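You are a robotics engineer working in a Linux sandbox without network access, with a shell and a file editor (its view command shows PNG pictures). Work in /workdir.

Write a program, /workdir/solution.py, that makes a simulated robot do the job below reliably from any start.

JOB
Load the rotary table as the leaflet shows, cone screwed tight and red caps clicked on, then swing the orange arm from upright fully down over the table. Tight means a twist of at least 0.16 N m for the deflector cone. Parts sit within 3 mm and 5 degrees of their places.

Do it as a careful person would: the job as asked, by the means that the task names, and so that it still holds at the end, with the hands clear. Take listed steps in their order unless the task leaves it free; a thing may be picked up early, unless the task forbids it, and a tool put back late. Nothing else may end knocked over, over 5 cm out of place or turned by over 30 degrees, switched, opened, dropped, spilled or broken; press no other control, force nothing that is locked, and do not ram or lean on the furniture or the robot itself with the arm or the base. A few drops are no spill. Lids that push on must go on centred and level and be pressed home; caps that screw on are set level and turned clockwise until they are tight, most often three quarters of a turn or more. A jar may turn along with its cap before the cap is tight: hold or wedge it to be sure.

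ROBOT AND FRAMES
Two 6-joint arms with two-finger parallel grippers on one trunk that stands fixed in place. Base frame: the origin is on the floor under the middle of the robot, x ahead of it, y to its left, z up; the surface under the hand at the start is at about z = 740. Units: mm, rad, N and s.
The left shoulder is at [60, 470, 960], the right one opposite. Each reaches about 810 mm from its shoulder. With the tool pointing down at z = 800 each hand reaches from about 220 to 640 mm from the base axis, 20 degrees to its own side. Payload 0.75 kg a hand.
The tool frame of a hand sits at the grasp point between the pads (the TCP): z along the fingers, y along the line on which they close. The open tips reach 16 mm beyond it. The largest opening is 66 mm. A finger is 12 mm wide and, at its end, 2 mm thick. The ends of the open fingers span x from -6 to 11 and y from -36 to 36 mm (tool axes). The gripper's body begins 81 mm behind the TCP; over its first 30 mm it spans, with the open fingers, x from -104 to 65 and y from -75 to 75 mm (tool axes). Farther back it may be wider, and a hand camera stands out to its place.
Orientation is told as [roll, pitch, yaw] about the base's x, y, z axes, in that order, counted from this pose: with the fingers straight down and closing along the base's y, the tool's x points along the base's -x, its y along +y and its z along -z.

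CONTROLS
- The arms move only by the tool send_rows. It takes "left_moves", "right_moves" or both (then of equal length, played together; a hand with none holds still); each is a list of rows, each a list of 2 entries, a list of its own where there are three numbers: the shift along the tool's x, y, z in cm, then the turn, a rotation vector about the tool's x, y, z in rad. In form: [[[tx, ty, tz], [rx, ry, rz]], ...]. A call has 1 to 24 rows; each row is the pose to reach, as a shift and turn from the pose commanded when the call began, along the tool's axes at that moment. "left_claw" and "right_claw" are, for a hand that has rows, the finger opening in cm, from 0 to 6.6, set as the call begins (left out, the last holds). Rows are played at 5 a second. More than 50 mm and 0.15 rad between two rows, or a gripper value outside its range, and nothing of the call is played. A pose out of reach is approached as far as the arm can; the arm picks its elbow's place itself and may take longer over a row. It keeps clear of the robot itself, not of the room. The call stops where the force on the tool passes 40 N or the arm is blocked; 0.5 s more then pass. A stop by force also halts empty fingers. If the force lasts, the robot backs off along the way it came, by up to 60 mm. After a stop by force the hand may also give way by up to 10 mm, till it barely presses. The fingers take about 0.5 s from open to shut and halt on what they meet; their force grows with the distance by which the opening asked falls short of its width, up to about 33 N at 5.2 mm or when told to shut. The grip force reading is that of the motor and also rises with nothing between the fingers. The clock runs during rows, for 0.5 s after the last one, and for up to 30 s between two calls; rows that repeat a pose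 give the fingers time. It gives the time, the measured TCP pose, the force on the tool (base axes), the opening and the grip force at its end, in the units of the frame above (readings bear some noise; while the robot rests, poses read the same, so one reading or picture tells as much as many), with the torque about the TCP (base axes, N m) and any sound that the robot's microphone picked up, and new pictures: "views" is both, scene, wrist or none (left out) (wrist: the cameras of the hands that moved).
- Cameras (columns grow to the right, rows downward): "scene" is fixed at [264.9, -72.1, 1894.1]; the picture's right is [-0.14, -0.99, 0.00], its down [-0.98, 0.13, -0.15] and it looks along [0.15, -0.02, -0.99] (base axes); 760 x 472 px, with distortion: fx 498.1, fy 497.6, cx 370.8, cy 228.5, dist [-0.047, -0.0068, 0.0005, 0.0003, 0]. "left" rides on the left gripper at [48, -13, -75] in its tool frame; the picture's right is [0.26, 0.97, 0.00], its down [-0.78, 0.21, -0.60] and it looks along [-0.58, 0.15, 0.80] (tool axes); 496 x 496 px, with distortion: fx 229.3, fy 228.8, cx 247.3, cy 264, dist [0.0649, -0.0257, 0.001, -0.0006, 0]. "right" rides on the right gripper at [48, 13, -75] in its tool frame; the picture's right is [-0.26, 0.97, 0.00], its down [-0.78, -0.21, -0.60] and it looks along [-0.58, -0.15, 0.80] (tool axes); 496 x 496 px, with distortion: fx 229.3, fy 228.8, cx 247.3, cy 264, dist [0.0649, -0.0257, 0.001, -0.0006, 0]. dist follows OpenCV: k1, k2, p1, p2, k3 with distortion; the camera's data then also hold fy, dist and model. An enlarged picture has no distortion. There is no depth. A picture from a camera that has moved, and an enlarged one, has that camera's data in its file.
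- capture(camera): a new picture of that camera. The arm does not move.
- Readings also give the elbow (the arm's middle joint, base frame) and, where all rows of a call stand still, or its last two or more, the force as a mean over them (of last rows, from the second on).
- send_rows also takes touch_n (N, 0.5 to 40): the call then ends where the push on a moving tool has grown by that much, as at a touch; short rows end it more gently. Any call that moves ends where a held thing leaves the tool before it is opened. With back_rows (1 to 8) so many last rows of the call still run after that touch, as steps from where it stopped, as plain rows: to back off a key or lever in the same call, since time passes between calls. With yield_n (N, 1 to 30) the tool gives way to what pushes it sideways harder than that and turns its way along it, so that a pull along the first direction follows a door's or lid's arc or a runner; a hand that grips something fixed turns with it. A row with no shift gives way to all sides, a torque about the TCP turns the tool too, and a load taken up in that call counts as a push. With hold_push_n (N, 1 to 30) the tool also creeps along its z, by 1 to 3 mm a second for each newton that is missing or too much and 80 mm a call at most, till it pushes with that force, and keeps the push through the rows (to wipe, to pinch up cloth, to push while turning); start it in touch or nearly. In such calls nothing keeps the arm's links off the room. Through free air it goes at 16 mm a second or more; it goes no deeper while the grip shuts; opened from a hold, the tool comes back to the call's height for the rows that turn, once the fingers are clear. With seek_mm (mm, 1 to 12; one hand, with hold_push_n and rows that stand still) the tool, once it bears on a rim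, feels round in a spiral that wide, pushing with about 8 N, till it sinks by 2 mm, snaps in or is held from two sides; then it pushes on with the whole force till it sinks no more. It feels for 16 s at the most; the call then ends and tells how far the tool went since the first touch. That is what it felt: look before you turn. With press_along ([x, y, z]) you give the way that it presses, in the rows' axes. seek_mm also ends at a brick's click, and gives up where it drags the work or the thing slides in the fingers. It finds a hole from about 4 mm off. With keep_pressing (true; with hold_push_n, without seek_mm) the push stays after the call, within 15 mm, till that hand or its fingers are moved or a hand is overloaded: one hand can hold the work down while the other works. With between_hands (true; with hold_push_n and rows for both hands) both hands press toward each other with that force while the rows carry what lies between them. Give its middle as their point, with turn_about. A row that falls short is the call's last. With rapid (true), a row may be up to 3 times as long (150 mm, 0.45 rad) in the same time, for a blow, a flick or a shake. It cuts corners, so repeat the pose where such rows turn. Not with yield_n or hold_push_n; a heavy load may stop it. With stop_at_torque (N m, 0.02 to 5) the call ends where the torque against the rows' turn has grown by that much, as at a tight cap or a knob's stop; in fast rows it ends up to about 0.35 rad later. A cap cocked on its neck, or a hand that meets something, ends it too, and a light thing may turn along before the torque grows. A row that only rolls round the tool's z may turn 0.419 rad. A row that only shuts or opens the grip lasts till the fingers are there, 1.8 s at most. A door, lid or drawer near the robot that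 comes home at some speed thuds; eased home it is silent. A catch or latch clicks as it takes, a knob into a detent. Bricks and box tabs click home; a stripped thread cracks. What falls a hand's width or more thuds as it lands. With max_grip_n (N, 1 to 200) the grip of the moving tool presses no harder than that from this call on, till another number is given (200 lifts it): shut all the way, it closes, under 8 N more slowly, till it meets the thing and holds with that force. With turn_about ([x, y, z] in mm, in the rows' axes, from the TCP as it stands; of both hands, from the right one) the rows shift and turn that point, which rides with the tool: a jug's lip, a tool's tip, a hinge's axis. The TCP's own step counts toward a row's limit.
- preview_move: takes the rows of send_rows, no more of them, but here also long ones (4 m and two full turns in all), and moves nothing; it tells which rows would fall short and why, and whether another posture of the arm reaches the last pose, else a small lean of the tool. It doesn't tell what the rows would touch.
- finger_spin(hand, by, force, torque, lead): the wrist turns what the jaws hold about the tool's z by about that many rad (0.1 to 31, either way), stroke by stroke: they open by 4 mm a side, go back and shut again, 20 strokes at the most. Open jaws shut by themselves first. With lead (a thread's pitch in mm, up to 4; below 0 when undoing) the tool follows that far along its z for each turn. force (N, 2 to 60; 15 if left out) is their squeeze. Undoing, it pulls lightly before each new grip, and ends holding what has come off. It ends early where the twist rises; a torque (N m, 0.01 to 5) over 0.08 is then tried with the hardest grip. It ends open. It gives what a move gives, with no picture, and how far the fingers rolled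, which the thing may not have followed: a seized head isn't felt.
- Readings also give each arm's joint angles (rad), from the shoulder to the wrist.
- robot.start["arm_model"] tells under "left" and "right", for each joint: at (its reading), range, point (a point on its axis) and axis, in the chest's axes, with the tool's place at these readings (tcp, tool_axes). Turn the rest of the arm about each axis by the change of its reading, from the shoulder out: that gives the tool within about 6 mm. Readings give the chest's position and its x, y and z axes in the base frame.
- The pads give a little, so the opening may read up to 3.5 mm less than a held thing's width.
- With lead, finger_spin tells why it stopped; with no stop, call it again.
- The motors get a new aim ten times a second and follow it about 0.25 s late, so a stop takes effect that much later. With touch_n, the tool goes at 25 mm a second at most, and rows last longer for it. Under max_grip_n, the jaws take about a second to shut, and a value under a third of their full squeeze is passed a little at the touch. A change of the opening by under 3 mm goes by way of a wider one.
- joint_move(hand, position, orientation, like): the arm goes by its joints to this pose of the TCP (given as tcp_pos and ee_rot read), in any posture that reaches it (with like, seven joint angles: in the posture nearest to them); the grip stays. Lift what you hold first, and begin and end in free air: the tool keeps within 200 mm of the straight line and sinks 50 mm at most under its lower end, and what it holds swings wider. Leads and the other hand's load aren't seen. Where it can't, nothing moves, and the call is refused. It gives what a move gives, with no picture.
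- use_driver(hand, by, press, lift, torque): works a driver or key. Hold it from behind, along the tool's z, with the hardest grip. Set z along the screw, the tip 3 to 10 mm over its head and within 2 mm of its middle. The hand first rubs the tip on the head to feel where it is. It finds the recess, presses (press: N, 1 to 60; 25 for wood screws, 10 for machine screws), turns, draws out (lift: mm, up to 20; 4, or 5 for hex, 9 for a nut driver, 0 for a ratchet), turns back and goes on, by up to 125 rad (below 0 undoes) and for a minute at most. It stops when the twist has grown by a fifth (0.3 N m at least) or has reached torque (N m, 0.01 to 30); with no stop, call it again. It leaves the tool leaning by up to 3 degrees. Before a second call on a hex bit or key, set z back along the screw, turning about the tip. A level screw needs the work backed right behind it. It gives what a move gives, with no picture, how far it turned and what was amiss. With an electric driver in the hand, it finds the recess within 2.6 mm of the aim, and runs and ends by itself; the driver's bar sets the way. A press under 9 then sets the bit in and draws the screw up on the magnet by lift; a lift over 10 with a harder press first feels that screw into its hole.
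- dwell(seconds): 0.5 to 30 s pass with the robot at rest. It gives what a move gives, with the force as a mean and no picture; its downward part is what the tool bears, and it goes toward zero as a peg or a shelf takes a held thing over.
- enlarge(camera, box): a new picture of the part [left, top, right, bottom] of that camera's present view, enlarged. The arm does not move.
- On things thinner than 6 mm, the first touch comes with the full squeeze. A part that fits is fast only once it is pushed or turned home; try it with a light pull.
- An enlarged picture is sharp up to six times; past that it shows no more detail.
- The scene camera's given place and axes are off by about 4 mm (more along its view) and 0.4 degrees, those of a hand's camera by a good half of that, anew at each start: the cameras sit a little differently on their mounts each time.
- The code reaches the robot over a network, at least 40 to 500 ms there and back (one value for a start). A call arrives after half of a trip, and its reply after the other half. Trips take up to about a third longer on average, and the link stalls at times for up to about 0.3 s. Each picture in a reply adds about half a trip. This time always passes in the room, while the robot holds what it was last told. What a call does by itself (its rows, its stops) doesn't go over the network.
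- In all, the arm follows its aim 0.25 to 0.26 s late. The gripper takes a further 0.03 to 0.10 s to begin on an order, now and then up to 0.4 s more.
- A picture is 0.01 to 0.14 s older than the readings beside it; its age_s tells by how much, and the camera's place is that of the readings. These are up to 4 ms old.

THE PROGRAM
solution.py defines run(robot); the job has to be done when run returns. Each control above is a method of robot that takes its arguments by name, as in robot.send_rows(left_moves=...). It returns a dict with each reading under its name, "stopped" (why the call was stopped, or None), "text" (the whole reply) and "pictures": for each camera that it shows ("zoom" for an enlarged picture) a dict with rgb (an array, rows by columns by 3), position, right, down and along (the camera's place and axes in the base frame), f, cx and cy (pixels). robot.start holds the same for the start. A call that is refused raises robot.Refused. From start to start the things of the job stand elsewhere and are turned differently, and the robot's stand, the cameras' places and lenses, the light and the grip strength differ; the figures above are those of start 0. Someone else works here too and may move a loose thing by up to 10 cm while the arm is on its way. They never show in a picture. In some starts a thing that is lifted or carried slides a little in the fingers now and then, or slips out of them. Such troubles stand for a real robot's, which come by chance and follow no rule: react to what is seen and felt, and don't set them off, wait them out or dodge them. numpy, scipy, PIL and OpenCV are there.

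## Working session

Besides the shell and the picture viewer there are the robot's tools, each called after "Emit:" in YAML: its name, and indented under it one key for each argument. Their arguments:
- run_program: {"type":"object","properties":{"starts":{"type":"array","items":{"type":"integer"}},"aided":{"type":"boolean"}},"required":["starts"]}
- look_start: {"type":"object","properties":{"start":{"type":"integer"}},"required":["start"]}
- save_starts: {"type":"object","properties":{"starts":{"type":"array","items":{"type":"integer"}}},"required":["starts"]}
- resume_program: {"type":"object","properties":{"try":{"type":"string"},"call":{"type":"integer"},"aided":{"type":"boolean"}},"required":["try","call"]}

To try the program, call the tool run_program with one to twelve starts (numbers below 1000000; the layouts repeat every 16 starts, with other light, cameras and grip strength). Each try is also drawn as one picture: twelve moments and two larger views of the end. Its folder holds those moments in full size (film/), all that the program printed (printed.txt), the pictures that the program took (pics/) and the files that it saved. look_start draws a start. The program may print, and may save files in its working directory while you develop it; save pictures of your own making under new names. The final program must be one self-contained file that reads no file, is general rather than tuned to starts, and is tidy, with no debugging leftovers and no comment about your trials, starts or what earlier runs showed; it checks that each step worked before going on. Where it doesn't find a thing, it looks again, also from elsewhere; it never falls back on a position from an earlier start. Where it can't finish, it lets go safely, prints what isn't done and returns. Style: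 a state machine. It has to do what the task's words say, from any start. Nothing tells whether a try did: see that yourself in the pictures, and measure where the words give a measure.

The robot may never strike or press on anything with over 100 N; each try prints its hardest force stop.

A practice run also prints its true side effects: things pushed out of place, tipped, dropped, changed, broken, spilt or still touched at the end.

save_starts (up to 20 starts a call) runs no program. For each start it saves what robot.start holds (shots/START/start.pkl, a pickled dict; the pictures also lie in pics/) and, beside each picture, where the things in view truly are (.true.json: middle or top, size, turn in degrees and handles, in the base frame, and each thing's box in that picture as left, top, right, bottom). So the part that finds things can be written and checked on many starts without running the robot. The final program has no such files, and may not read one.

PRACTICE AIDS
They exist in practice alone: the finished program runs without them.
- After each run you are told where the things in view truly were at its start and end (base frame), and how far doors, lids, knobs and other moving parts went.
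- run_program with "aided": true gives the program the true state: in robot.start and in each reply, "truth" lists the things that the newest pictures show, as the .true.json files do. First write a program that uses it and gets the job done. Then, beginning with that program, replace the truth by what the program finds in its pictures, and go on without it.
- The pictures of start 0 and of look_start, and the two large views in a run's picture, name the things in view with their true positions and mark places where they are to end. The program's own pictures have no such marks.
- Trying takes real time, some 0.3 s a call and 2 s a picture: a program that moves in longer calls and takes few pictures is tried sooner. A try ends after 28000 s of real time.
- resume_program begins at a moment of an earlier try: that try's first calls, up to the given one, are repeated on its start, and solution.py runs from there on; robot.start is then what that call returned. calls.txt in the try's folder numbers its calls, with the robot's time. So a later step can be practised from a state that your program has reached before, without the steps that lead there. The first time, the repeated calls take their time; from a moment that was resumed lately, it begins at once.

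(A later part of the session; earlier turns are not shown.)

```bash
cd /workdir; cat src/00_head.py src/10_kinematics.py src/20_edges.py
```

```text
from copy import copy
from itertools import product

import cv2
import numpy as np
from scipy.optimize import least_squares
from scipy.spatial import ConvexHull, cKDTree
from scipy.spatial.transform import Rotation
# ---------------------------------------------------------------- poses

DOWN = np.diag([-1.0, 1.0, -1.0])  # tool axes with the fingers straight down
UP = np.array([0.0, 0.0, 1.0])


def rot(vector):
    return Rotation.from_rotvec(np.asarray(vector, float)).as_matrix()


def rotvec(matrix):
    return Rotation.from_matrix(matrix).as_rotvec()


def pose(matrix=None, position=(0, 0, 0)):
    out = np.eye(4)
    if matrix is not None:
        out[:3, :3] = matrix
    out[:3, 3] = position
    return out


def inverse(t):
    return pose(t[:3, :3].T, -t[:3, :3].T @ t[:3, 3])


def apply(t, points):
    return np.asarray(points, float) @ t[:3, :3].T + t[:3, 3]


def shifted(t, shift):
    return pose(t[:3, :3], t[:3, 3] + shift)


def unit(v):
    v = np.asarray(v, float)
    return v / np.maximum(np.linalg.norm(v, axis=-1, keepdims=True), 1e-12)


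def turn_between(a, b):
    """The shortest turn that takes direction a to direction b."""
    a, b = unit(a), unit(b)
    axis = np.cross(a, b)
    if np.linalg.norm(axis) < 1e-9:
        return np.eye(3) if a @ b > 0 else rot(np.pi * unit(np.cross(a, [0.6, 0.7, 0.3])))
    return rot(unit(axis) * np.arctan2(np.linalg.norm(axis), a @ b))


def blend(a, b, share):
    turn = rot(share * rotvec(b[:3, :3] @ a[:3, :3].T))
    return pose(turn @ a[:3, :3], a[:3, 3] + share * (b[:3, 3] - a[:3, 3]))


def gap(a, b):
    """Distance and angle between two poses."""
    cosine = (np.trace(a[:3, :3].T @ b[:3, :3]) - 1) / 2
    return np.linalg.norm(a[:3, 3] - b[:3, 3]), np.arccos(np.clip(cosine, -1, 1))


def wrap(angle):
    return (angle + np.pi) % (2 * np.pi) - np.pi


def about_z(a):
    c, s = np.cos(a), np.sin(a)
    return np.array([[c, -s, 0], [s, c, 0], [0, 0, 1.0]])


def about_y(a):
    c, s = np.cos(a), np.sin(a)
    return np.array([[c, 0, s], [0, 1.0, 0], [-s, 0, c]])


def hand_axes(yaw, lean=0.0):
    """Tool axes for a heading; with lean > 0 the fingers point forward along it."""
    return about_z(yaw) @ about_y(-lean) @ DOWN


# ---------------------------------------------------------------- kinematics

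UPPER_ARM = np.array([59.55, 0.0, 300.0])
FOREARM = 300.0
WRIST_TO_TCP = 199.7
JOINT_LOW = np.array([-3.054, -1.815, 0.035, -3.054, -1.833, -3.054])
JOINT_HIGH = np.array([3.054, 1.222, 3.107, 3.054, 2.199, 3.054])
SHOULDER = {"left": np.array([60.0, 470.0, 960.0]), "right": np.array([60.0, -470.0, 960.0])}
JOINT_SIGN = {"left": np.array([-1, 1, 1, -1, 1, -1.0]), "right": np.ones(6)}


def chain(side, q):
    """Tool pose, and a point on and the direction of each joint's axis."""
    r1 = about_z(q[0])
    r2 = r1 @ about_y(q[1])
    r3 = r2 @ about_y(q[2])
    r4 = r3 @ about_z(q[3])
    r5 = r4 @ about_y(q[4])
    shoulder = SHOULDER[side]
    elbow = shoulder + r2 @ UPPER_ARM
    wrist = elbow + r3[:, 2] * FOREARM
    tool = pose(r5 @ about_z(q[5]), wrist + r5[:, 2] * WRIST_TO_TCP)
    points = np.array([shoulder, shoulder, elbow, wrist, wrist, wrist])
    axes = np.array([UP, r1[:, 1], r1[:, 1], r3[:, 2], r4[:, 1], r5[:, 2]])
    return tool, points, axes


def forward(side, q):
    return chain(side, q)[0]


def jacobian(side, q, point=None):
    tool, points, axes = chain(side, q)
    point = tool[:3, 3] if point is None else point
    return np.vstack([np.cross(axes, point - points).T, axes.T])


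def solve_joints(side, tool, near=None):
    """Elbow-up joint angles for a tool pose, or None where it is out of reach."""
    wrist = tool[:3, 3] - tool[:3, 2] * WRIST_TO_TCP - SHOULDER[side]
    upper, span = np.linalg.norm(UPPER_ARM), np.linalg.norm(wrist)
    cosine = (span ** 2 - upper ** 2 - FOREARM ** 2) / (2 * upper * FOREARM)
    if abs(cosine) >= 1:
        return None
    bend, crank = np.arccos(cosine), np.arctan2(UPPER_ARM[0], UPPER_ARM[2])
    q1 = np.arctan2(wrist[1], wrist[0])
    q2 = (np.arctan2(np.hypot(wrist[0], wrist[1]), wrist[2]) - crank
          - np.arctan2(FOREARM * np.sin(bend), upper + FOREARM * np.cos(bend)))
    q3 = bend + crank
    m = (about_z(q1) @ about_y(q2 + q3)).T @ tool[:3, :3]
    q = np.array([q1, q2, q3, np.arctan2(m[1, 2], m[0, 2]), np.arccos(np.clip(m[2, 2], -1, 1)),
                  np.arctan2(m[2, 1], -m[2, 0])])
    if abs(q[3] - (0.0 if near is None else near[3])) > np.pi / 2:
        q[3:] = wrap(q[3] + np.pi), -q[4], wrap(q[5] + np.pi)
    return q


def joint_room(q):
    """How far the nearest joint is from the end of its range."""
    return min((q - JOINT_LOW).min(), (JOINT_HIGH - q).min())
# ---------------------------------------------------------------- pictures and edge fitting


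class View:
    """A picture with its lens; eye is the camera's pose as the robot reports it."""

    def __init__(self, picture):
        self.rgb = np.asarray(picture["rgb"]).astype(np.float32)
        self.size = np.array(self.rgb.shape[1::-1])
        self.focal = np.array([picture["f"], picture.get("fy", picture["f"])], float)
        self.centre = np.array([picture["cx"], picture["cy"]], float)
        self.dist = np.array(picture.get("dist", np.zeros(5)), float)
        axes = np.array([picture["right"], picture["down"], picture["along"]], float).T
        self.eye = pose(rot(rotvec(axes)), picture["position"])
        self.layers = {}
        self.fingers = []  # hulls, in the camera's axes, of the fingers that are in the picture
        self.free = np.ones(self.rgb.shape[:2], np.float32)  # 0 where known things account for the picture

    def pixels(self, points):
        """Pixels of points given in the camera's axes."""
        xy = points[..., :2] / np.maximum(points[..., 2:], 1.0)
        if self.dist.any():
            k1, k2, p1, p2, k3 = self.dist
            x, y = xy[..., 0], xy[..., 1]
            r2 = np.minimum(x * x + y * y, 2.8)
            gain = 1 + r2 * (k1 + r2 * (k2 + r2 * k3))
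            xy = np.stack([x * gain + 2 * p1 * x * y + p2 * (r2 + 2 * x * x),
                           y * gain + p1 * (r2 + 2 * y * y) + 2 * p2 * x * y], -1)
        return xy * self.focal + self.centre

    def rays(self, pixels):
        """Directions, in the camera's axes, of the given pixels."""
        pixels = np.atleast_2d(np.asarray(pixels, float))
        rays = np.c_[(pixels - self.centre) / self.focal, np.ones(len(pixels))]
        for _ in range(8 if self.dist.any() else 0):
            rays[:, :2] += (pixels - self.pixels(rays)) / self.focal
        return rays

    def inside(self, pixels, margin=0):
        return ((pixels >= margin) & (pixels <= self.size - 1 - margin)).all(-1)

    def layer(self, name):
        """The picture as one of the quantities in which edges are sought."""
        if name not in self.layers:
            if name == "tone":
                image = 40 * np.log(self.rgb + 25)
            else:
                red, green, blue = np.moveaxis(self.rgb, 2, 0)
                image = {"blue": blue - red, "yellow": (red + green) / 2 - blue,
                         "red": red - (green + blue) / 2}[name]
                image = 60 * image / (self.rgb.max(2) + 25)
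            self.layers[name] = cv2.GaussianBlur(image, (0, 0), 0.6)
        return self.layers[name]

    def slants(self, shrink):
        """The direction of the edge at each pixel of the shrunk picture, as cosine and sine of twice its angle."""
        if shrink not in self.layers:
            image = cv2.resize(self.layer("tone"), None, fx=1 / shrink, fy=1 / shrink, interpolation=cv2.INTER_AREA)
            x, y = (cv2.Sobel(image, cv2.CV_32F, *order) / 8 for order in ((1, 0), (0, 1)))
            xx, yy, xy = (x * x).mean(2), (y * y).mean(2), (x * y).mean(2)
            shading = sum(g * cv2.GaussianBlur(g, (0, 0), 1.5) for g in (x, y)).mean(2)
            sharp = np.clip(3 - 3 * shading / (xx + yy + 1e-6), 0, 1)
            total = xx + yy + 0.3 + 3 * np.median(xx + yy) + 0.12 * cv2.dilate(xx + yy, np.ones((3, 3)))
            self.layers[shrink] = cv2.GaussianBlur(np.dstack([xx - yy, 2 * xy]) * (sharp / total)[..., None], (0, 0), 0.6)
        return self.layers[shrink]

    def free_slants(self, shrink):
        if ("free", shrink) not in self.layers:
            slants = self.slants(shrink)
            free = cv2.resize(self.free, slants.shape[1::-1], interpolation=cv2.INTER_AREA)
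            self.layers["free", shrink] = slants * free[..., None]
        return self.layers["free", shrink]

    def blotted(self, bodies, strokes=()):
        """A copy in which these convex bodies and strokes of world points count as accounted for."""
        view = copy(self)
        view.free = self.free.copy()
        view.layers = {name: layer for name, layer in self.layers.items() if not isinstance(name, tuple)}
        for points, solid in [(points, True) for points in bodies] + [(points, False) for points in strokes]:
            points = apply(inverse(self.eye), points)
            points = points[points[:, 2] > 0.55 * np.linalg.norm(points, axis=1)]
            if len(points) < 2:
                continue
            pixels = np.round(self.pixels(points)).astype(np.int32)
            width = int(np.clip(2.5 * self.focal[0] / points[:, 2].mean(), 2, 40))
            if solid:
                pixels = cv2.convexHull(pixels)
                cv2.fillConvexPoly(view.free, pixels, 0)
            cv2.polylines(view.free, [pixels], len(pixels) > 2, 0, width)
        return view


def sample(image, pixels):
    pixels = pixels.astype(np.float32)
    return cv2.remap(image, pixels[..., 0], pixels[..., 1], cv2.INTER_LINEAR,
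                     borderMode=cv2.BORDER_REPLICATE)


class Hull:
    """A convex body, kept as its corners and its faces' planes."""

    def __init__(self, corners, planes=None):
        self.corners = np.asarray(corners, float)
        if planes is None:
            planes = np.unique(ConvexHull(self.corners).equations.round(5), axis=0)
        self.planes = planes

    def moved(self, t):
        return Hull(apply(t, self.corners), self.planes @ inverse(t))

    def distance(self, points):
        return (points @ self.planes[:, :3].T + self.planes[:, 3]).max(-1)

    def hides(self, eye, points, margin=0.0):
        """Which of the points lie behind or in the body, seen from the eye."""
        start = self.planes[:, :3] @ eye + self.planes[:, 3] - margin
        slope = (points - eye) @ self.planes[:, :3].T
        cut = -start / np.where(np.abs(slope) < 1e-9, 1e-9, slope)
        enter = np.where(slope < 0, cut, 0).max(1)
        return enter < np.where(slope < 0, 1, cut).min(1, initial=1)


def box(x, y, z):
    return Hull([(a, b, c) for a in x for b in y for c in z])


def circle(radius, z=0.0, count=12, phase=0.0):
    angle = phase + np.arange(count) * 2 * np.pi / count
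    return np.c_[radius * np.cos(angle), radius * np.sin(angle), np.full(count, z)]


def drum(radius, low, high):
    return Hull(np.vstack([circle(radius * 1.02, low), circle(radius * 1.02, high)]))


class Edges:
    """Points on a thing's edges, each with a tangent, a layer to look in and a sense.

    Sense 1 says that the layer rises towards the side given by `across`; 0 leaves it open.
    """

    def __init__(self, points, tangents, across=None, sense=0, layer="tone", weight=1.0):
        count = len(points)
        self.points, self.tangents = np.asarray(points, float), np.asarray(tangents, float)
        self.across = np.zeros((count, 3)) if across is None else np.asarray(across, float)
        self.sense = np.broadcast_to(sense, count)
        self.layer = np.broadcast_to(layer, count)
        self.weight = np.broadcast_to(weight, count)

    def fields(self):
        return self.points, self.tangents, self.across, self.sense, self.layer, self.weight

    def only(self, keep):
        return Edges(*(field[keep] for field in self.fields()))

    def moved(self, t):
        turn = t[:3, :3].T
        return Edges(apply(t, self.points), self.tangents @ turn, self.across @ turn,
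                     self.sense, self.layer, self.weight)

    @staticmethod
    def join(items):
        return Edges(*(np.concatenate(f) for f in zip(*(item.fields() for item in items))))


def rim(radius, z, step, **look):
    points = circle(radius, z, max(12, int(2 * np.pi * radius / step)))
    outward = unit(points * [1, 1, 0])
    return Edges(points, np.cross(UP, outward), outward, **look)


def line(a, b, step, across=(0, 0, 0), **look):
    a, b = np.asarray(a, float), np.asarray(b, float)
    count = max(1, int(round(np.linalg.norm(b - a) / step)))
    points = a + (np.arange(count)[:, None] + 0.5) / count * (b - a)
    return Edges(points, np.tile(unit(b - a), (count, 1)), np.tile(across, (count, 1)), **look)


def in_picture(view, edges, placed, hulls=(), margin=3):
    """The edges that the camera sees, in its axes, with their pixels and normals."""
    edges = edges.moved(placed)
    pixels = view.pixels(edges.points)
    keep = view.inside(pixels, margin) & (edges.points[:, 2] > 10)
    for hull in hulls:
        keep &= ~hull.hides(np.zeros(3), edges.points, 0.8)
    edges, pixels = edges.only(keep), pixels[keep]
    tangents = view.pixels(edges.points + 0.1 * edges.tangents) - pixels
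    stretch = 10 * np.linalg.norm(tangents, axis=1) * edges.points[:, 2] / view.focal[0]
    edges.weight = edges.weight * np.minimum(stretch + 0.05, 1)
    normals = unit(tangents)[:, ::-1] * [1, -1]
    side = ((view.pixels(edges.points + 0.1 * edges.across) - pixels) * normals).sum(1)
    return edges, pixels, normals * np.where(side < 0, -1, 1)[:, None]


def find_edges(view, edges, pixels, normals, reach):
    """For each edge point, the offset along its normal to the picture's edge, and its contrast."""
    steps = np.arange(-reach - 1.5, reach + 1.6, 0.5)
    spots = pixels[:, None] + steps[None, :, None] * normals[:, None]
    along = (normals[:, ::-1] * [1, -1])[:, None]
    slope = np.zeros((len(pixels), len(steps) - 4))
    for name in set(edges.layer):
        rows = edges.layer == name
        profile = sum(sample(view.layer(name), spots[rows] + k * along[rows]) for k in (-1, 0, 1)) / 3
        change = (profile[:, 4:] - profile[:, :-4]) / 2
        sense = edges.sense[rows, None]
        if change.ndim == 3:
            signed = change.mean(2) * sense
            change = np.where(signed >= 0, np.sqrt((change ** 2).mean(2)), signed)
        else:
            change = np.where(sense == 0, np.abs(change), change * sense)
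        slope[rows] = change
    before, here, after = slope[:, :-2], slope[:, 1:-1], slope[:, 2:]
    where = steps[3:-3]
    peaks = np.where((here >= before) & (here > after), np.maximum(here, 0), 0)
    best = (np.sqrt(peaks) * np.exp(-0.5 * (where / (0.8 * reach)) ** 2)).argmax(1)
    pick = np.arange(len(best)), best
    bend = np.minimum(before[pick] - 2 * here[pick] + after[pick], -1e-6)
    return where[best] + np.clip(0.25 * (before[pick] - after[pick]) / bend, -0.3, 0.3), peaks[pick]


class Fit:
    """A thing's pose in the camera's axes, and how well the picture bears it out."""

    def __init__(self, placed, share=0.0, count=0, spread=None):
        self.placed, self.share, self.count = placed, share, count
        self.spread = np.eye(6) * 1e6 if spread is None else spread


def fit_edges(view, outline, placed, sigma, reaches, hulls=(), prior=None):
    """Moves a pose until the edges outline(eye) lie on those of the picture.

    sigma tells how far the pose may be from the prior: three shifts and three turns, in its axes.
    """
    prior = placed if prior is None else prior
    stiffness = np.diag(1 / np.asarray(sigma, float) ** 2)
    for reach in reaches:
        edges, pixels, normals = in_picture(view, outline(inverse(placed)[:3, 3]), placed, hulls)
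        if len(pixels) < 12:
            return Fit(placed)
        offset, contrast = find_edges(view, edges, pixels, normals, reach)
        trust = edges.weight * contrast ** 2 / (contrast ** 2 + 1.0)
        axes, arms = prior[:3, :3].T, edges.points - placed[:3, 3]
        motions = [np.broadcast_to(a, arms.shape) for a in axes] + [np.cross(a, arms) for a in axes]
        slopes = np.stack([((view.pixels(edges.points + 1e-3 * m) - pixels) * normals).sum(1)
                           for m in motions], 1) * 1e3
        away = np.r_[axes @ (placed[:3, 3] - prior[:3, 3]), axes @ rotvec(placed[:3, :3] @ axes)]
        step, noise = np.zeros(6), max(0.5, 0.25 * reach)
        for scale in (2.5, 1.5, 1.0, 1.0):
            weight = trust / (1 + ((offset - slopes @ step) / (scale * noise)) ** 2) ** 2 / noise ** 2
            weight = weight * min(0.5, 60 / len(weight))
            normal = slopes.T @ (slopes * weight[:, None]) + stiffness
            step = np.linalg.solve(normal, slopes.T @ (weight * offset) - stiffness @ away)
        placed = pose(rot(step[3:] @ axes) @ placed[:3, :3], placed[:3, 3] + step[:3] @ axes)
    agree = trust * np.exp(-0.5 * ((offset - slopes @ step) / 0.7) ** 2)
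    return Fit(placed, agree.sum() / edges.weight.sum(), agree.sum(), np.linalg.inv(normal))


def doubled(normals):
    return np.c_[normals[:, 0] ** 2 - normals[:, 1] ** 2, 2 * normals[:, 0] * normals[:, 1]]


def slide(view, outline, start, span, grain, hulls=(), count=1):
    """Slides a thing, level, up to span from a world pose; its best places as (score, pose).

    grain is the size in mm of the finest detail that is heeded.
    """
    placed = inverse(view.eye) @ start
    edges, pixels, normals = in_picture(view, outline(inverse(placed)[:3, 3]), placed, hulls, -150)
    if len(pixels) < 12:
        return []
    anchor = edges.points.mean(0)
    shrink = max(1, int(round(grain * view.focal[0] / anchor[2])))
    slants = view.free_slants(shrink)
    level = np.array([view.pixels(anchor + axis) for axis in view.eye[:2, :3]]) - view.pixels(anchor)
    reach = np.minimum(np.ceil(span * np.abs(level).sum(0) / shrink), 400).astype(int) + 1
    cells = np.round((pixels + 0.5) / shrink - 0.5).astype(int)
    low, size = cells.min(0), np.ptp(cells, axis=0) + 1
    kernel = np.zeros((size[1], size[0], 2), np.float32)
    np.add.at(kernel, tuple((cells - low).T[::-1]), doubled(normals) * (edges.weight / edges.weight.sum())[:, None])
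    window = cv2.warpAffine(slants, np.c_[np.eye(2), reach - low], (size + 2 * reach).tolist(), flags=cv2.INTER_NEAREST)
    score = cv2.matchTemplate(window, kernel, cv2.TM_CCORR)
    rows, columns = np.nonzero((score >= cv2.dilate(score, np.ones((5, 5)))) & (score > 0.05))
    shifts = (np.c_[columns, rows] - reach) * shrink @ np.linalg.inv(level)
    values = score[rows, columns] * (np.abs(shifts).max(1, initial=0) <= span)
    return [(values[k], shifted(start, np.r_[shifts[k], 0])) for k in np.argsort(-values)[:count] if values[k] > 0]


def support(view, outline, placed, grain, hulls=()):
    """How well the picture's edges run along those of a thing at a world pose, from 0 to 1.

    Edges of all directions and on all sides have to agree. None where too little of the thing is in sight.
    """
    placed = inverse(view.eye) @ placed
    whole = outline(inverse(placed)[:3, 3])
    edges, pixels, normals = in_picture(view, whole, placed, hulls)
    if len(pixels) < 12:
        return None
    weights = edges.weight * sample(view.free, pixels[None])[0]
    share = len(pixels) / len(whole.points) * weights.sum() / edges.weight.sum()
    if share < 0.25:
        return None
    shrink = max(1, int(round(grain * view.focal[0] / edges.points[:, 2].mean())))
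    slants = sample(view.slants(shrink), ((pixels + 0.5) / shrink - 0.5)[None])[0]
    directions = doubled(normals)
    _, cell = np.unique(np.round(pixels / (2 * shrink)) @ [1, 4096], return_inverse=True)
    weights = weights / np.maximum(np.bincount(cell, weights)[cell], 1.5)
    weights = weights / np.sqrt(np.maximum(directions @ directions.T, 0) ** 2 @ weights + 1e-6)
    agreement, compass = (slants * directions).sum(1) * weights, circle(1, 0, 8)[:, :2].T
    groups = (np.ones((len(pixels), 1)), np.maximum(directions @ compass, 0),
              1.0 * ((pixels - np.average(pixels, 0, weights)) @ compass > 0))
    return np.mean([(agreement @ group / (weights @ group + 1e-6)).min() for group in groups]) * share ** 0.3
```

```bash
cd /workdir; cat src/30_things.py src/35_parts.py src/40_room.py src/45_world.py
```

```text
# ---------------------------------------------------------------- the things that stay where they are

BENCH_Z = 740.0


def box_cloud(x, y, z, step=7.0):
    """Points on the sides and top of a box."""
    ticks = [np.linspace(a, b, int(np.ceil((b - a) / step)) + 1) for a, b in (x, y, z)]
    grid = np.stack(np.meshgrid(*ticks), -1).reshape(-1, 3)
    return grid[np.isin(grid[:, 0], x) | np.isin(grid[:, 1], y) | (grid[:, 2] == z[1])]


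def drum_cloud(radius, low, high, step=4.0):
    count = max(8, int(2 * np.pi * radius / step))
    wall = [circle(radius, z, count) for z in np.linspace(low, high, int(np.ceil((high - low) / 8)) + 1)]
    lid = [circle(r, high, max(1, int(2 * np.pi * r / 12))) for r in np.arange(0, radius - 4, 12.0)]
    return np.vstack(wall + lid)


def frame(corners, step, **look):
    corners = np.asarray(corners, float)
    return Edges.join([line(a, b, step, unit((a + b) / 2 - corners.mean(0)), **look)
                       for a, b in zip(corners, np.roll(corners, -1, 0))])


def rectangle(x, y, z, step, **look):
    return frame([(x, y, z), (-x, y, z), (-x, -y, z), (x, -y, z)], step, **look)


# The rotary table's frame sits on top of the disc, in the middle, with x towards the orange arm's post.
DISC_Z = BENCH_Z + 48.0
DISC_RADIUS = 110.0
SOCKETS = circle(78.0, 0.0, 6, np.pi / 6)
RING_COLOUR = ["blue", "yellow"] * 3
RING_RADII = {"blue": (26.1, 29.15), "yellow": (16.5, 20.1)}
SOCKET_TOP = 18.0
HUB_TOP = 12.0
THREAD_TOP = 15.2
STUD_TOP = 22.0
HINGE = np.array([140.0, 0.0, 120.0])
RINGS = Edges.join([rim(radius, 0.0, 3.0, sense=sense, layer=colour).moved(pose(None, place))
                    for place, colour in zip(SOCKETS, RING_COLOUR)
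                    for radius, sense in zip(RING_RADII[colour], (1, -1))])
PLATE, PLATE_TOP = (114.5, 124.5), -36.0
BOLTS = np.array([(x, y, PLATE_TOP) for x in (-104, 104) for y in (-114, 114)])
TABLE_KNOBS = ([drum(12.0, 0.0, SOCKET_TOP).moved(pose(None, place)) for place in SOCKETS] + [drum(14.0, 0.0, HUB_TOP)]
               + [drum(6.5, 0.0, 7.0).moved(pose(None, place)) for place in BOLTS])
TABLE_BULK = [Hull(np.vstack([circle(DISC_RADIUS, z, 32) for z in (-20, -1.5)])), box((121, 162), (-23, 23), (-40, 138)),
              box((128, 152), (-12, 12), (138, 317))]
TABLE_STROKES = ([rectangle(*PLATE, z, 4.0).points for z in (-48, PLATE_TOP)]
                 + [rectangle(27, 40, z, 4.0).points + [141, 0, 0] for z in (-48, PLATE_TOP)]
                 + [circle(DISC_RADIUS, 0, 150)]
                 + [circle(radius, 0, 60) + place for place, colour in zip(SOCKETS, RING_COLOUR) for radius in RING_RADII[colour]])
TABLE_CLOUD = np.vstack([rectangle(PLATE[0] - k, PLATE[1] - k, PLATE_TOP, 3.0 + k / 2).points for k in (0, 6)]
                        + [drum_cloud(DISC_RADIUS, -22, 0, 5.0), box_cloud((114, 168), (-40, 40), (PLATE_TOP, PLATE_TOP), 4.0),
                           box_cloud((121.5, 160.5), (-22, 22), (PLATE_TOP, 139), 5.0), box_cloud((132, 148), (-30, 30), (112, 128)),
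                           drum_cloud(14, 6, HUB_TOP), drum_cloud(4, 16, STUD_TOP)]
                        + [drum_cloud(12, 10, SOCKET_TOP) + place for place in SOCKETS]
                        + [drum_cloud(6.5, 7, 7) + place for place in BOLTS])
# The orange arm, upright, with its handle, nozzle and hose.
LEVER_CLOUD = np.vstack([box_cloud((128, 152), (-12, 12), (120, 277)), drum_cloud(11, 277, 317) + [140, 0, 0],
                         box_cloud((96, 128), (-8, 8), (252, 268)), box_cloud((152, 182), (-4, 4), (160, 268), 10.0)])


class Fixture:
    """A tray, rack or stand. half is half its length and width, floor the height at which parts lie on it."""

    def __init__(self, name, edges, cloud, half, floor, knobs=(), bulk=()):
        self.name, self.edges, self.cloud, self.half, self.floor = name, edges, cloud, half, floor
        self.knobs, self.bulk = knobs, bulk
        self.strokes = [] if bulk else [rectangle(half[0] - k, half[1] - k, z, 4.0).points for k, z in ((0, 0), (1.5, 9))]

    def outline(self, eye):
        return self.edges


def tray(name, x, y):
    edges = Edges.join([rectangle(x - inset, y - inset, 10, 5.0, sense=sense) for inset, sense in ((0.2, -1), (2.8, 1))])
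    return Fixture(name, edges, np.vstack([rectangle(x - k, y - k, 11, 2.5).points for k in (0, 3)]), (x, y), 4.0)


def rack():
    places = [pose(None, [x, y, 0]) for x in (-26, 26) for y in (-52, 0, 52)]
    edges = Edges.join([rectangle(54, 80, 8, 5.0)] + [rim(9, 26, 5.0).moved(t) for t in places])
    cloud = np.vstack([rectangle(54, 80, 8, 3.0).points] + [apply(t, drum_cloud(9, 16, 26)) for t in places])
    return Fixture("rack", edges, cloud, (54, 80), 8.0, [drum(9, 8, 26).moved(t) for t in places])


def leaflet():
    corners = np.array([(0, 210, 1), (140, 210, 270), (140, -210, 270), (0, -210, 1)], float)
    cloud = np.vstack([line(a, a * [1, -1, 1], 8.0).points for a in np.linspace(corners[0], corners[1], 26)])
    return Fixture("leaflet", frame(corners, 6.0), cloud, (0, 0), 0.0,
                   bulk=[Hull(np.vstack([corners, [(200, 210, 0), (200, -210, 0)]]))])


FIXTURES = [leaflet(), tray("blue tray", 85, 130), rack(), tray("steel tray", 65, 105)]
# ---------------------------------------------------------------- the loose parts
# A part's frame sits in the middle of its foot, with z up its axis.


class Turned:
    """A part that is round about its axis, made of convex pieces given as (radius, height) corners."""

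    phases = (0.0,)

    def __init__(self, name, pieces, rims, colour="steel", tilts=(0,), pinches=()):
        """tilts are the angles of the axis at which it can rest, pinches the heights at which to hold it."""
        self.name, self.pieces, self.rims, self.colour = name, pieces, rims, colour
        self.tilts, self.pinches = np.radians(tilts), pinches
        self.look = {"steel": {}, "dark": {"sense": 1}, "red": {"layer": "red", "sense": -1}}[colour]
        self.solids = [Hull(np.vstack([circle(r, z, 24) for r, z in piece])) for piece in pieces]
        self.profile = np.vstack(pieces)
        self.radius, self.height = self.profile.max(0)
        self.middle = np.array([0, 0, self.height / 2])
        self.hull = Hull(np.vstack([circle(r * 1.03, z) for r, z in self.profile]))
        skin = np.vstack([(0, 0), self.profile, (0, self.height)])
        self.cloud = np.vstack([circle(r, z, max(6, int(r * 1.4))) for a, b in zip(skin, skin[1:])
                                for r, z in np.linspace(a, b, int(np.linalg.norm(b - a) / 6) + 1, endpoint=False) if r > 0])

    def radius_at(self, height):
        return np.interp(height, self.profile[:, 1], self.profile[:, 0])

    def resting(self, tilt, heading, spot):
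        """Its pose when it rests on a spot, with its middle above that."""
        axes = about_z(heading) @ about_y(tilt)
        lowest = (self.profile @ [-np.sin(tilt), np.cos(tilt)]).min()
        return pose(axes, spot - (axes @ self.middle) * [1, 1, 0] - lowest * UP)

    def squared(self, placed):
        """The same pose, turned about the part's axis so that its y axis is level."""
        across = np.cross(UP, placed[:3, 2])
        if np.linalg.norm(across) < 0.3:
            return placed
        return pose(np.c_[np.cross(unit(across), placed[:3, 2]), unit(across), placed[:3, 2]], placed[:3, 3])

    def postures(self, tilt):
        """The headings worth telling apart at a tilt."""
        if abs(np.sin(tilt)) < 0.1:
            return self.phases
        return np.linspace(0, 2 * np.pi, int(self.height * 0.4) + 12, endpoint=False)

    def outline(self, eye, step=1.0):
        """The edges seen from the eye: the rims, and the sides where they turn away."""
        edges = [rim(r, z, step, weight=weight) for r, z, weight in self.rims]
        bearing, distance = np.arctan2(eye[1], eye[0]), max(np.hypot(eye[0], eye[1]), 1e-6)
        for piece in self.pieces:
            for (r0, z0), (r1, z1) in zip(piece, piece[1:]):
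                cosine = (r0 + (eye[2] - z0) * (r1 - r0) / max(z1 - z0, 1e-6)) / distance
                if z1 - z0 > 3 and abs(cosine) < 1:
                    for angle in bearing + np.arccos(cosine) * np.array([-1, 1]):
                        out = np.array([np.cos(angle), np.sin(angle), 0])
                        edges.append(line(r0 * out + z0 * UP, r1 * out + z1 * UP, step, out, **self.look))
        edges = Edges.join(edges)
        return edges.only(~np.any([solid.hides(eye, edges.points, -0.25) for solid in self.solids], axis=0))


class Gear(Turned):
    """A spur gear of module 2."""

    BORE, THICKNESS = 6.3, 16.0

    def __init__(self, name, teeth):
        tip = teeth + 2.0
        super().__init__(name, [[(tip, 0), (tip, self.THICKNESS)]], [], tilts=(0, 90), pinches=(9, 12))
        self.phases = np.arange(4) * np.pi / 2 / teeth
        flank = np.array([(teeth - 2.5, 1.72), (teeth - 0.8, 1.7), (teeth + 0.6, 1.33), (tip, 0.68)])
        corners = np.vstack([flank * [1, -1], flank[::-1]])
        tooth = np.c_[np.sqrt(corners[:, 0] ** 2 - corners[:, 1] ** 2), corners[:, 1], np.zeros(8)]
        turns = [pose(about_z(2 * np.pi * k / teeth)) for k in range(teeth)]
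        face = Edges.join([line(a, b, 2.0, weight=0.6) for a, b in zip(tooth, tooth[1:])])
        ridge = Edges.join([line(p, p + self.THICKNESS * UP, 4.0, weight=0.5) for p in tooth[3:5]]
                           + [line(a, b, 2.0, weight=0.5) for a, b in zip(tooth[2:5], tooth[3:6])])
        self.face = Edges.join([face.moved(t) for t in turns]).moved(pose(None, self.THICKNESS * UP))
        self.ridges = Edges.join([ridge.moved(t) for t in turns])

    def outline(self, eye, step=1.0):
        if eye[2] < self.THICKNESS / 2:
            flip = pose(DOWN * [-1, -1, 1], self.THICKNESS * UP)
            return self.outline(apply(flip, eye) + 1e-6 * UP, step).moved(flip)
        flat = (eye - self.ridges.points) * [1, 1, 0]
        facing = (unit(flat) * unit(self.ridges.points * [1, 1, 0])).sum(1) > 0.3
        facing &= np.linalg.norm(flat, axis=1) > 0.15 * eye[2]
        return Edges.join([self.face, self.ridges.only(facing), rim(self.BORE + 1, self.THICKNESS, step),
                           rim(self.BORE, self.THICKNESS - 1, step)])


ARBOR = Turned("arbor", [[(4.1, 0), (4.95, 0.8), (4.95, 17)], [(11, 17), (11, 25)], [(6, 25), (6, 55.8), (4.8, 57)]],
               [(4.95, 0.8, 1), (11, 17, 1), (11, 25, 1), (6, 25, 0.5), (6, 55.8, 1), (4.8, 57, 1)],
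               "steel", (0, 99.2), (39, 48))
CAP = Turned("cap", [[(10.5, 0), (10.5, 18.2), (8.7, 20)]],
             [(6.5, 0, 1), (10.5, 0, 1), (10.5, 15.1, 0.5), (10.5, 18.2, 1), (8.7, 20, 1)], "red", (0, 90, 180), (10, 14))
CONE = Turned("cone", [[(18, 0), (18, 16)], [(17, 16.3), (1.8, 34)]], [(18, 0, 1), (17, 16.3, 1), (1.8, 34, 1)],
              "dark", (0, 90, 131.6), (9, 12))
SMALL_GEAR, LARGE_GEAR = Gear("small gear", 14), Gear("large gear", 24)
SOCKET = Turned("socket", [[(12, 0), (12, SOCKET_TOP)]], [(12, 0, 1), (12, SOCKET_TOP, 1), (6.3, SOCKET_TOP, 1)], "dark")
HUB = Turned("hub", [[(14, 0), (14, HUB_TOP)], [(3.3, HUB_TOP), (3.3, STUD_TOP)]], [(14, 0, 1), (14, HUB_TOP, 1), (3.3, STUD_TOP, 1)])
NEEDED = {CONE: 1, ARBOR: 6, SMALL_GEAR: 3, LARGE_GEAR: 3, CAP: 6}
# ---------------------------------------------------------------- the hand's body


def finger_hull(*sections):
    return Hull([(x, y, z) for z, xs, ys in sections for x in xs for y in ys])


# One finger, with y counted outward from where its pad is.
FINGER = [finger_hull((16.8, (-3, 8.5), (0, 2.5)), (-10, (-11, 15), (1, 14.5)), (-52, (-28, 29), (4, 27))),
          finger_hull((-52, (-28, 29), (4, 27)), (-62, (-26, 27), (4, 31)), (-77, (-22, 22), (4, 31)))]
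# The rail, the motor, the wrist, and the unused camera on its bracket.
BODY = [Hull([(x, s * y, z) for s in (1, -1) for x, y, z in (
            (-21, 76, -76), (21, 76, -76), (-31, 15, -76), (-21, 76, -99), (21, 76, -99), (-40, 12, -99), (33, 18, -99))]),
        box((-42, 17), (-24, 24), (-142, -99)), drum(37, -235, -142),
        Hull([(x, y, z) for y in (-24, 24) for x, z in ((-103, -95), (-115, -121), (-74, -139), (-36, -139), (-60, -110))])]
BODY_MARGIN = 2.0  # the hand's body keeps this much more distance than its fingers
FOREARM_RADIUS = 42.0
# What each hand must keep out of: the robot's platform, its own arm's foot and the other arm where it is parked.
ROBOT = {side: [box((-250, 180), (-602, 602), (600, 835)), drum(85, 835, 1020).moved(pose(None, SHOULDER[side] * [1, 1, 0])),
                box((-250, 170), (-100 * s, -602 * s), (835, 1500))] for side, s in (("left", 1), ("right", -1))}


def nominal_mount(side):
    """The pose of a hand's camera in its tool frame."""
    s = 1 if side == "left" else -1
    axes = np.array([[0.2557 * s, 0.9668, 0], [-0.776, 0.205 * s, -0.5965], [-0.5765, 0.1526 * s, 0.8027]])
    return pose(rot(rotvec(axes.T)), [47.7, -12.7 * s, -74.6])


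HAND = {side: BODY + [box((-9.5, 9.5), (-9.5, 9.5), (-19, 0)).moved(nominal_mount(side))] for side in SHOULDER}
HAND_CORNERS = {side: np.vstack([hull.corners for hull in hulls]) for side, hulls in HAND.items()}


def finger_hulls(opening):
    """Both fingers' hulls in the tool frame."""
    sides = [pose(np.diag([1.0, s, 1.0]), [0, s * opening / 2, 0]) for s in (1, -1)]
    return [hull.moved(t) for t in sides for hull in FINGER]


class Obstacles:
    """Points on the things that a hand must keep clear of; the robot counts too, and all below the floor."""

    def __init__(self, clouds, floor):
        self.points = np.vstack(clouds)
        self.tree = cKDTree(self.points)
        self.floor = floor

    def near(self, centre, radius):
        offsets = self.points - centre
        return self.points[np.einsum("ij,ij->i", offsets, offsets) < radius ** 2]

    def clearance(self, side, tool, opening, load=None):
        """The hand's distance from the nearest obstacle, up to 40 mm. The fingertips may go
        down to the floor; load is the hull of a carried thing, in the tool frame."""
        corners = apply(tool, HAND_CORNERS[side])
        tips = FINGER[0].corners + [0, opening / 2, 0]
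        lowest = apply(tool, np.vstack([tips, tips * [1, -1, 1]] + ([load.corners] if load else [])))[:, 2].min()
        room = min(40.0, corners[:, 2].min() - self.floor - BODY_MARGIN, 5 + 4 * (lowest - self.floor),
                   *(hull.distance(corners).min() - 10 for hull in ROBOT[side]))
        points = apply(inverse(tool), self.near(apply(tool, [0, 0, -90]), 180)) if room > -5 else []
        if len(points):
            front, back = points[points[:, 2] > -100], points[points[:, 2] < -30]
            folded = np.c_[front[:, 0], np.abs(front[:, 1]) - opening / 2, front[:, 2]]
            room = min([room] + [hull.distance(folded).min(initial=40) for hull in FINGER]
                       + [hull.distance(back).min(initial=43) - BODY_MARGIN for hull in HAND[side]]
                       + ([load.distance(front).min(initial=40)] if load else []))
        return room

    def arm_clearance(self, side, q):
        _, joints, _ = chain(side, q)
        spine = np.linspace(joints[2], joints[3], 12)
        return min(self.tree.query(spine, distance_upper_bound=120)[0].min(), 120) - FOREARM_RADIUS
# ---------------------------------------------------------------- what is where


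class Part:
    """A part with its pose in the world; slot is its place on the rotary table once it is there."""

    def __init__(self, shape, placed, score=0.0):
        self.shape, self.placed, self.score = shape, placed, score
        self.slot = None

    @property
    def middle(self):
        return apply(self.placed, self.shape.middle)

    @property
    def cloud(self):
        return apply(self.placed, self.shape.cloud)

    @property
    def hull(self):
        return self.shape.hull.moved(self.placed)

    @property
    def bodies(self):
        return [apply(self.placed, solid.corners) for solid in self.shape.solids]

    @property
    def top(self):
        return self.placed[2, 3] + self.shape.height

    @property
    def tilt(self):
        return np.arccos(np.clip(self.placed[2, 2], -1, 1))


class Slot:
    """A place for a part. On the rotary table, guide is what it goes into or onto, and entry the height
    above the place at which it begins to do so. push is the force that seats it."""

    def __init__(self, shape, placed, guide=None, entry=0.0, push=2.0, cost=0.0):
        self.shape, self.placed, self.guide, self.entry, self.push, self.cost = shape, placed, guide, entry, push, cost


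def job_steps(table):
    """The places on the rotary table, step by step as in the leaflet."""
    def ring(shapes, z, guides, push):
        return [Slot(shape, table @ pose(None, place + z * UP), guide, guide.top - DISC_Z - z, push)
                for shape, place, guide in zip(shapes, SOCKETS, guides)]

    sockets, arbors = ([Part(shape, table @ pose(None, place + z * UP)) for place in SOCKETS] for shape, z in ((SOCKET, 0), (ARBOR, 1)))
    gears = [LARGE_GEAR if colour == "blue" else SMALL_GEAR for colour in RING_COLOUR]
    return [[Slot(CONE, table @ pose(None, THREAD_TOP * UP), Part(HUB, table), STUD_TOP - THREAD_TOP, 3.0)],
            ring([ARBOR] * 6, 1.0, sockets, 5.0), ring(gears, 26.0, arbors, 4.0), ring([CAP] * 6, 43.0, arbors, 18.0)]


class World:
    """The rotary table, the fixtures round it and the parts."""

    def __init__(self, table):
        self.table = table
        self.steps = job_steps(table)
        self.fixtures = []
        self.parts = []
        self.border = None  # a prism round all that stood on the bench at first
        self.refuted = []  # what seemed a part from afar and was none from close by
        self.clouds = {"table": apply(table, TABLE_CLOUD), "lever": apply(table, LEVER_CLOUD)}
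        self.knobs = [hull.moved(table) for hull in TABLE_KNOBS]
        self.bulk = [hull.moved(table) for hull in TABLE_BULK]
        self.strokes = [apply(table, points) for points in TABLE_STROKES]

    def add_fixture(self, fixture, placed):
        self.fixtures.append((fixture, placed))
        self.clouds[fixture.name] = apply(placed, fixture.cloud)
        self.knobs += [hull.moved(placed) for hull in fixture.knobs]
        self.bulk += [hull.moved(placed) for hull in fixture.bulk]
        self.strokes += [apply(placed, points) for points in fixture.strokes]

    def mark_border(self):
        points = self.obstacles().points
        points = points[points[:, 2] < BENCH_Z + 15] * [1, 1, 0]
        self.border = Hull(np.vstack([points + 500 * UP, points - 500 * UP]))

    def unexplained(self, view, *without):
        """The picture with all that is known blotted out."""
        bodies = [hull.corners for hull in self.knobs] + [points for part in self.parts if part not in without
                                                          for points in part.bodies]
        return view.blotted(bodies, self.strokes)

    def obstacles(self, *without, floor=BENCH_Z):
        return Obstacles([cloud for name, cloud in self.clouds.items() if name not in without]
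                         + [part.cloud for part in self.parts if part not in without], floor)

    def around(self, part, placed):
        """The obstacles for a hand that takes or leaves a part at a pose."""
        lowest = apply(placed, part.shape.cloud)[:, 2].min()
        floor = self.floor(apply(placed, part.shape.middle))
        return self.obstacles(part, floor=lowest if lowest < floor + 6 else floor)

    def floor(self, point):
        """The height of the surface at a point."""
        local = apply(inverse(self.table), point)[:2]
        if np.linalg.norm(local) < DISC_RADIUS:
            return DISC_Z
        if (np.abs(local) < PLATE).all():
            return DISC_Z + PLATE_TOP
        for fixture, placed in self.fixtures:
            if (np.abs(apply(inverse(placed), point)[:2]) < fixture.half).all():
                return BENCH_Z + fixture.floor
        return BENCH_Z

    def is_bare(self, point, eye):
        """Whether the bench itself lies open at a point, as seen from the eye."""
        return self.floor(point) == BENCH_Z and not any(hull.hides(eye, point[None])[0] for hull in self.bulk[len(TABLE_BULK):])

    def has_room_for(self, part):
        """Whether a part could be there: clear of all sockets, or standing in one."""
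        return all(knob.distance(part.cloud).min() > -1.5 or np.linalg.norm((knob.corners.mean(0) - part.middle)[:2]) < 3
                   for knob in self.knobs)

    def loose(self, shape=None):
        return [part for part in self.parts if part.slot is None and shape in (None, part.shape)]

    def open_slots(self):
        """The empty places of the first step that is not done yet."""
        filled = [part.slot for part in self.parts]
        return next(filter(None, ([slot for slot in step if slot not in filled] for step in self.steps)), [])

    def missing(self):
        """The shapes of which fewer are known than the job needs."""
        return [shape for shape, count in NEEDED.items() if sum(part.shape is shape for part in self.parts) < count]
```

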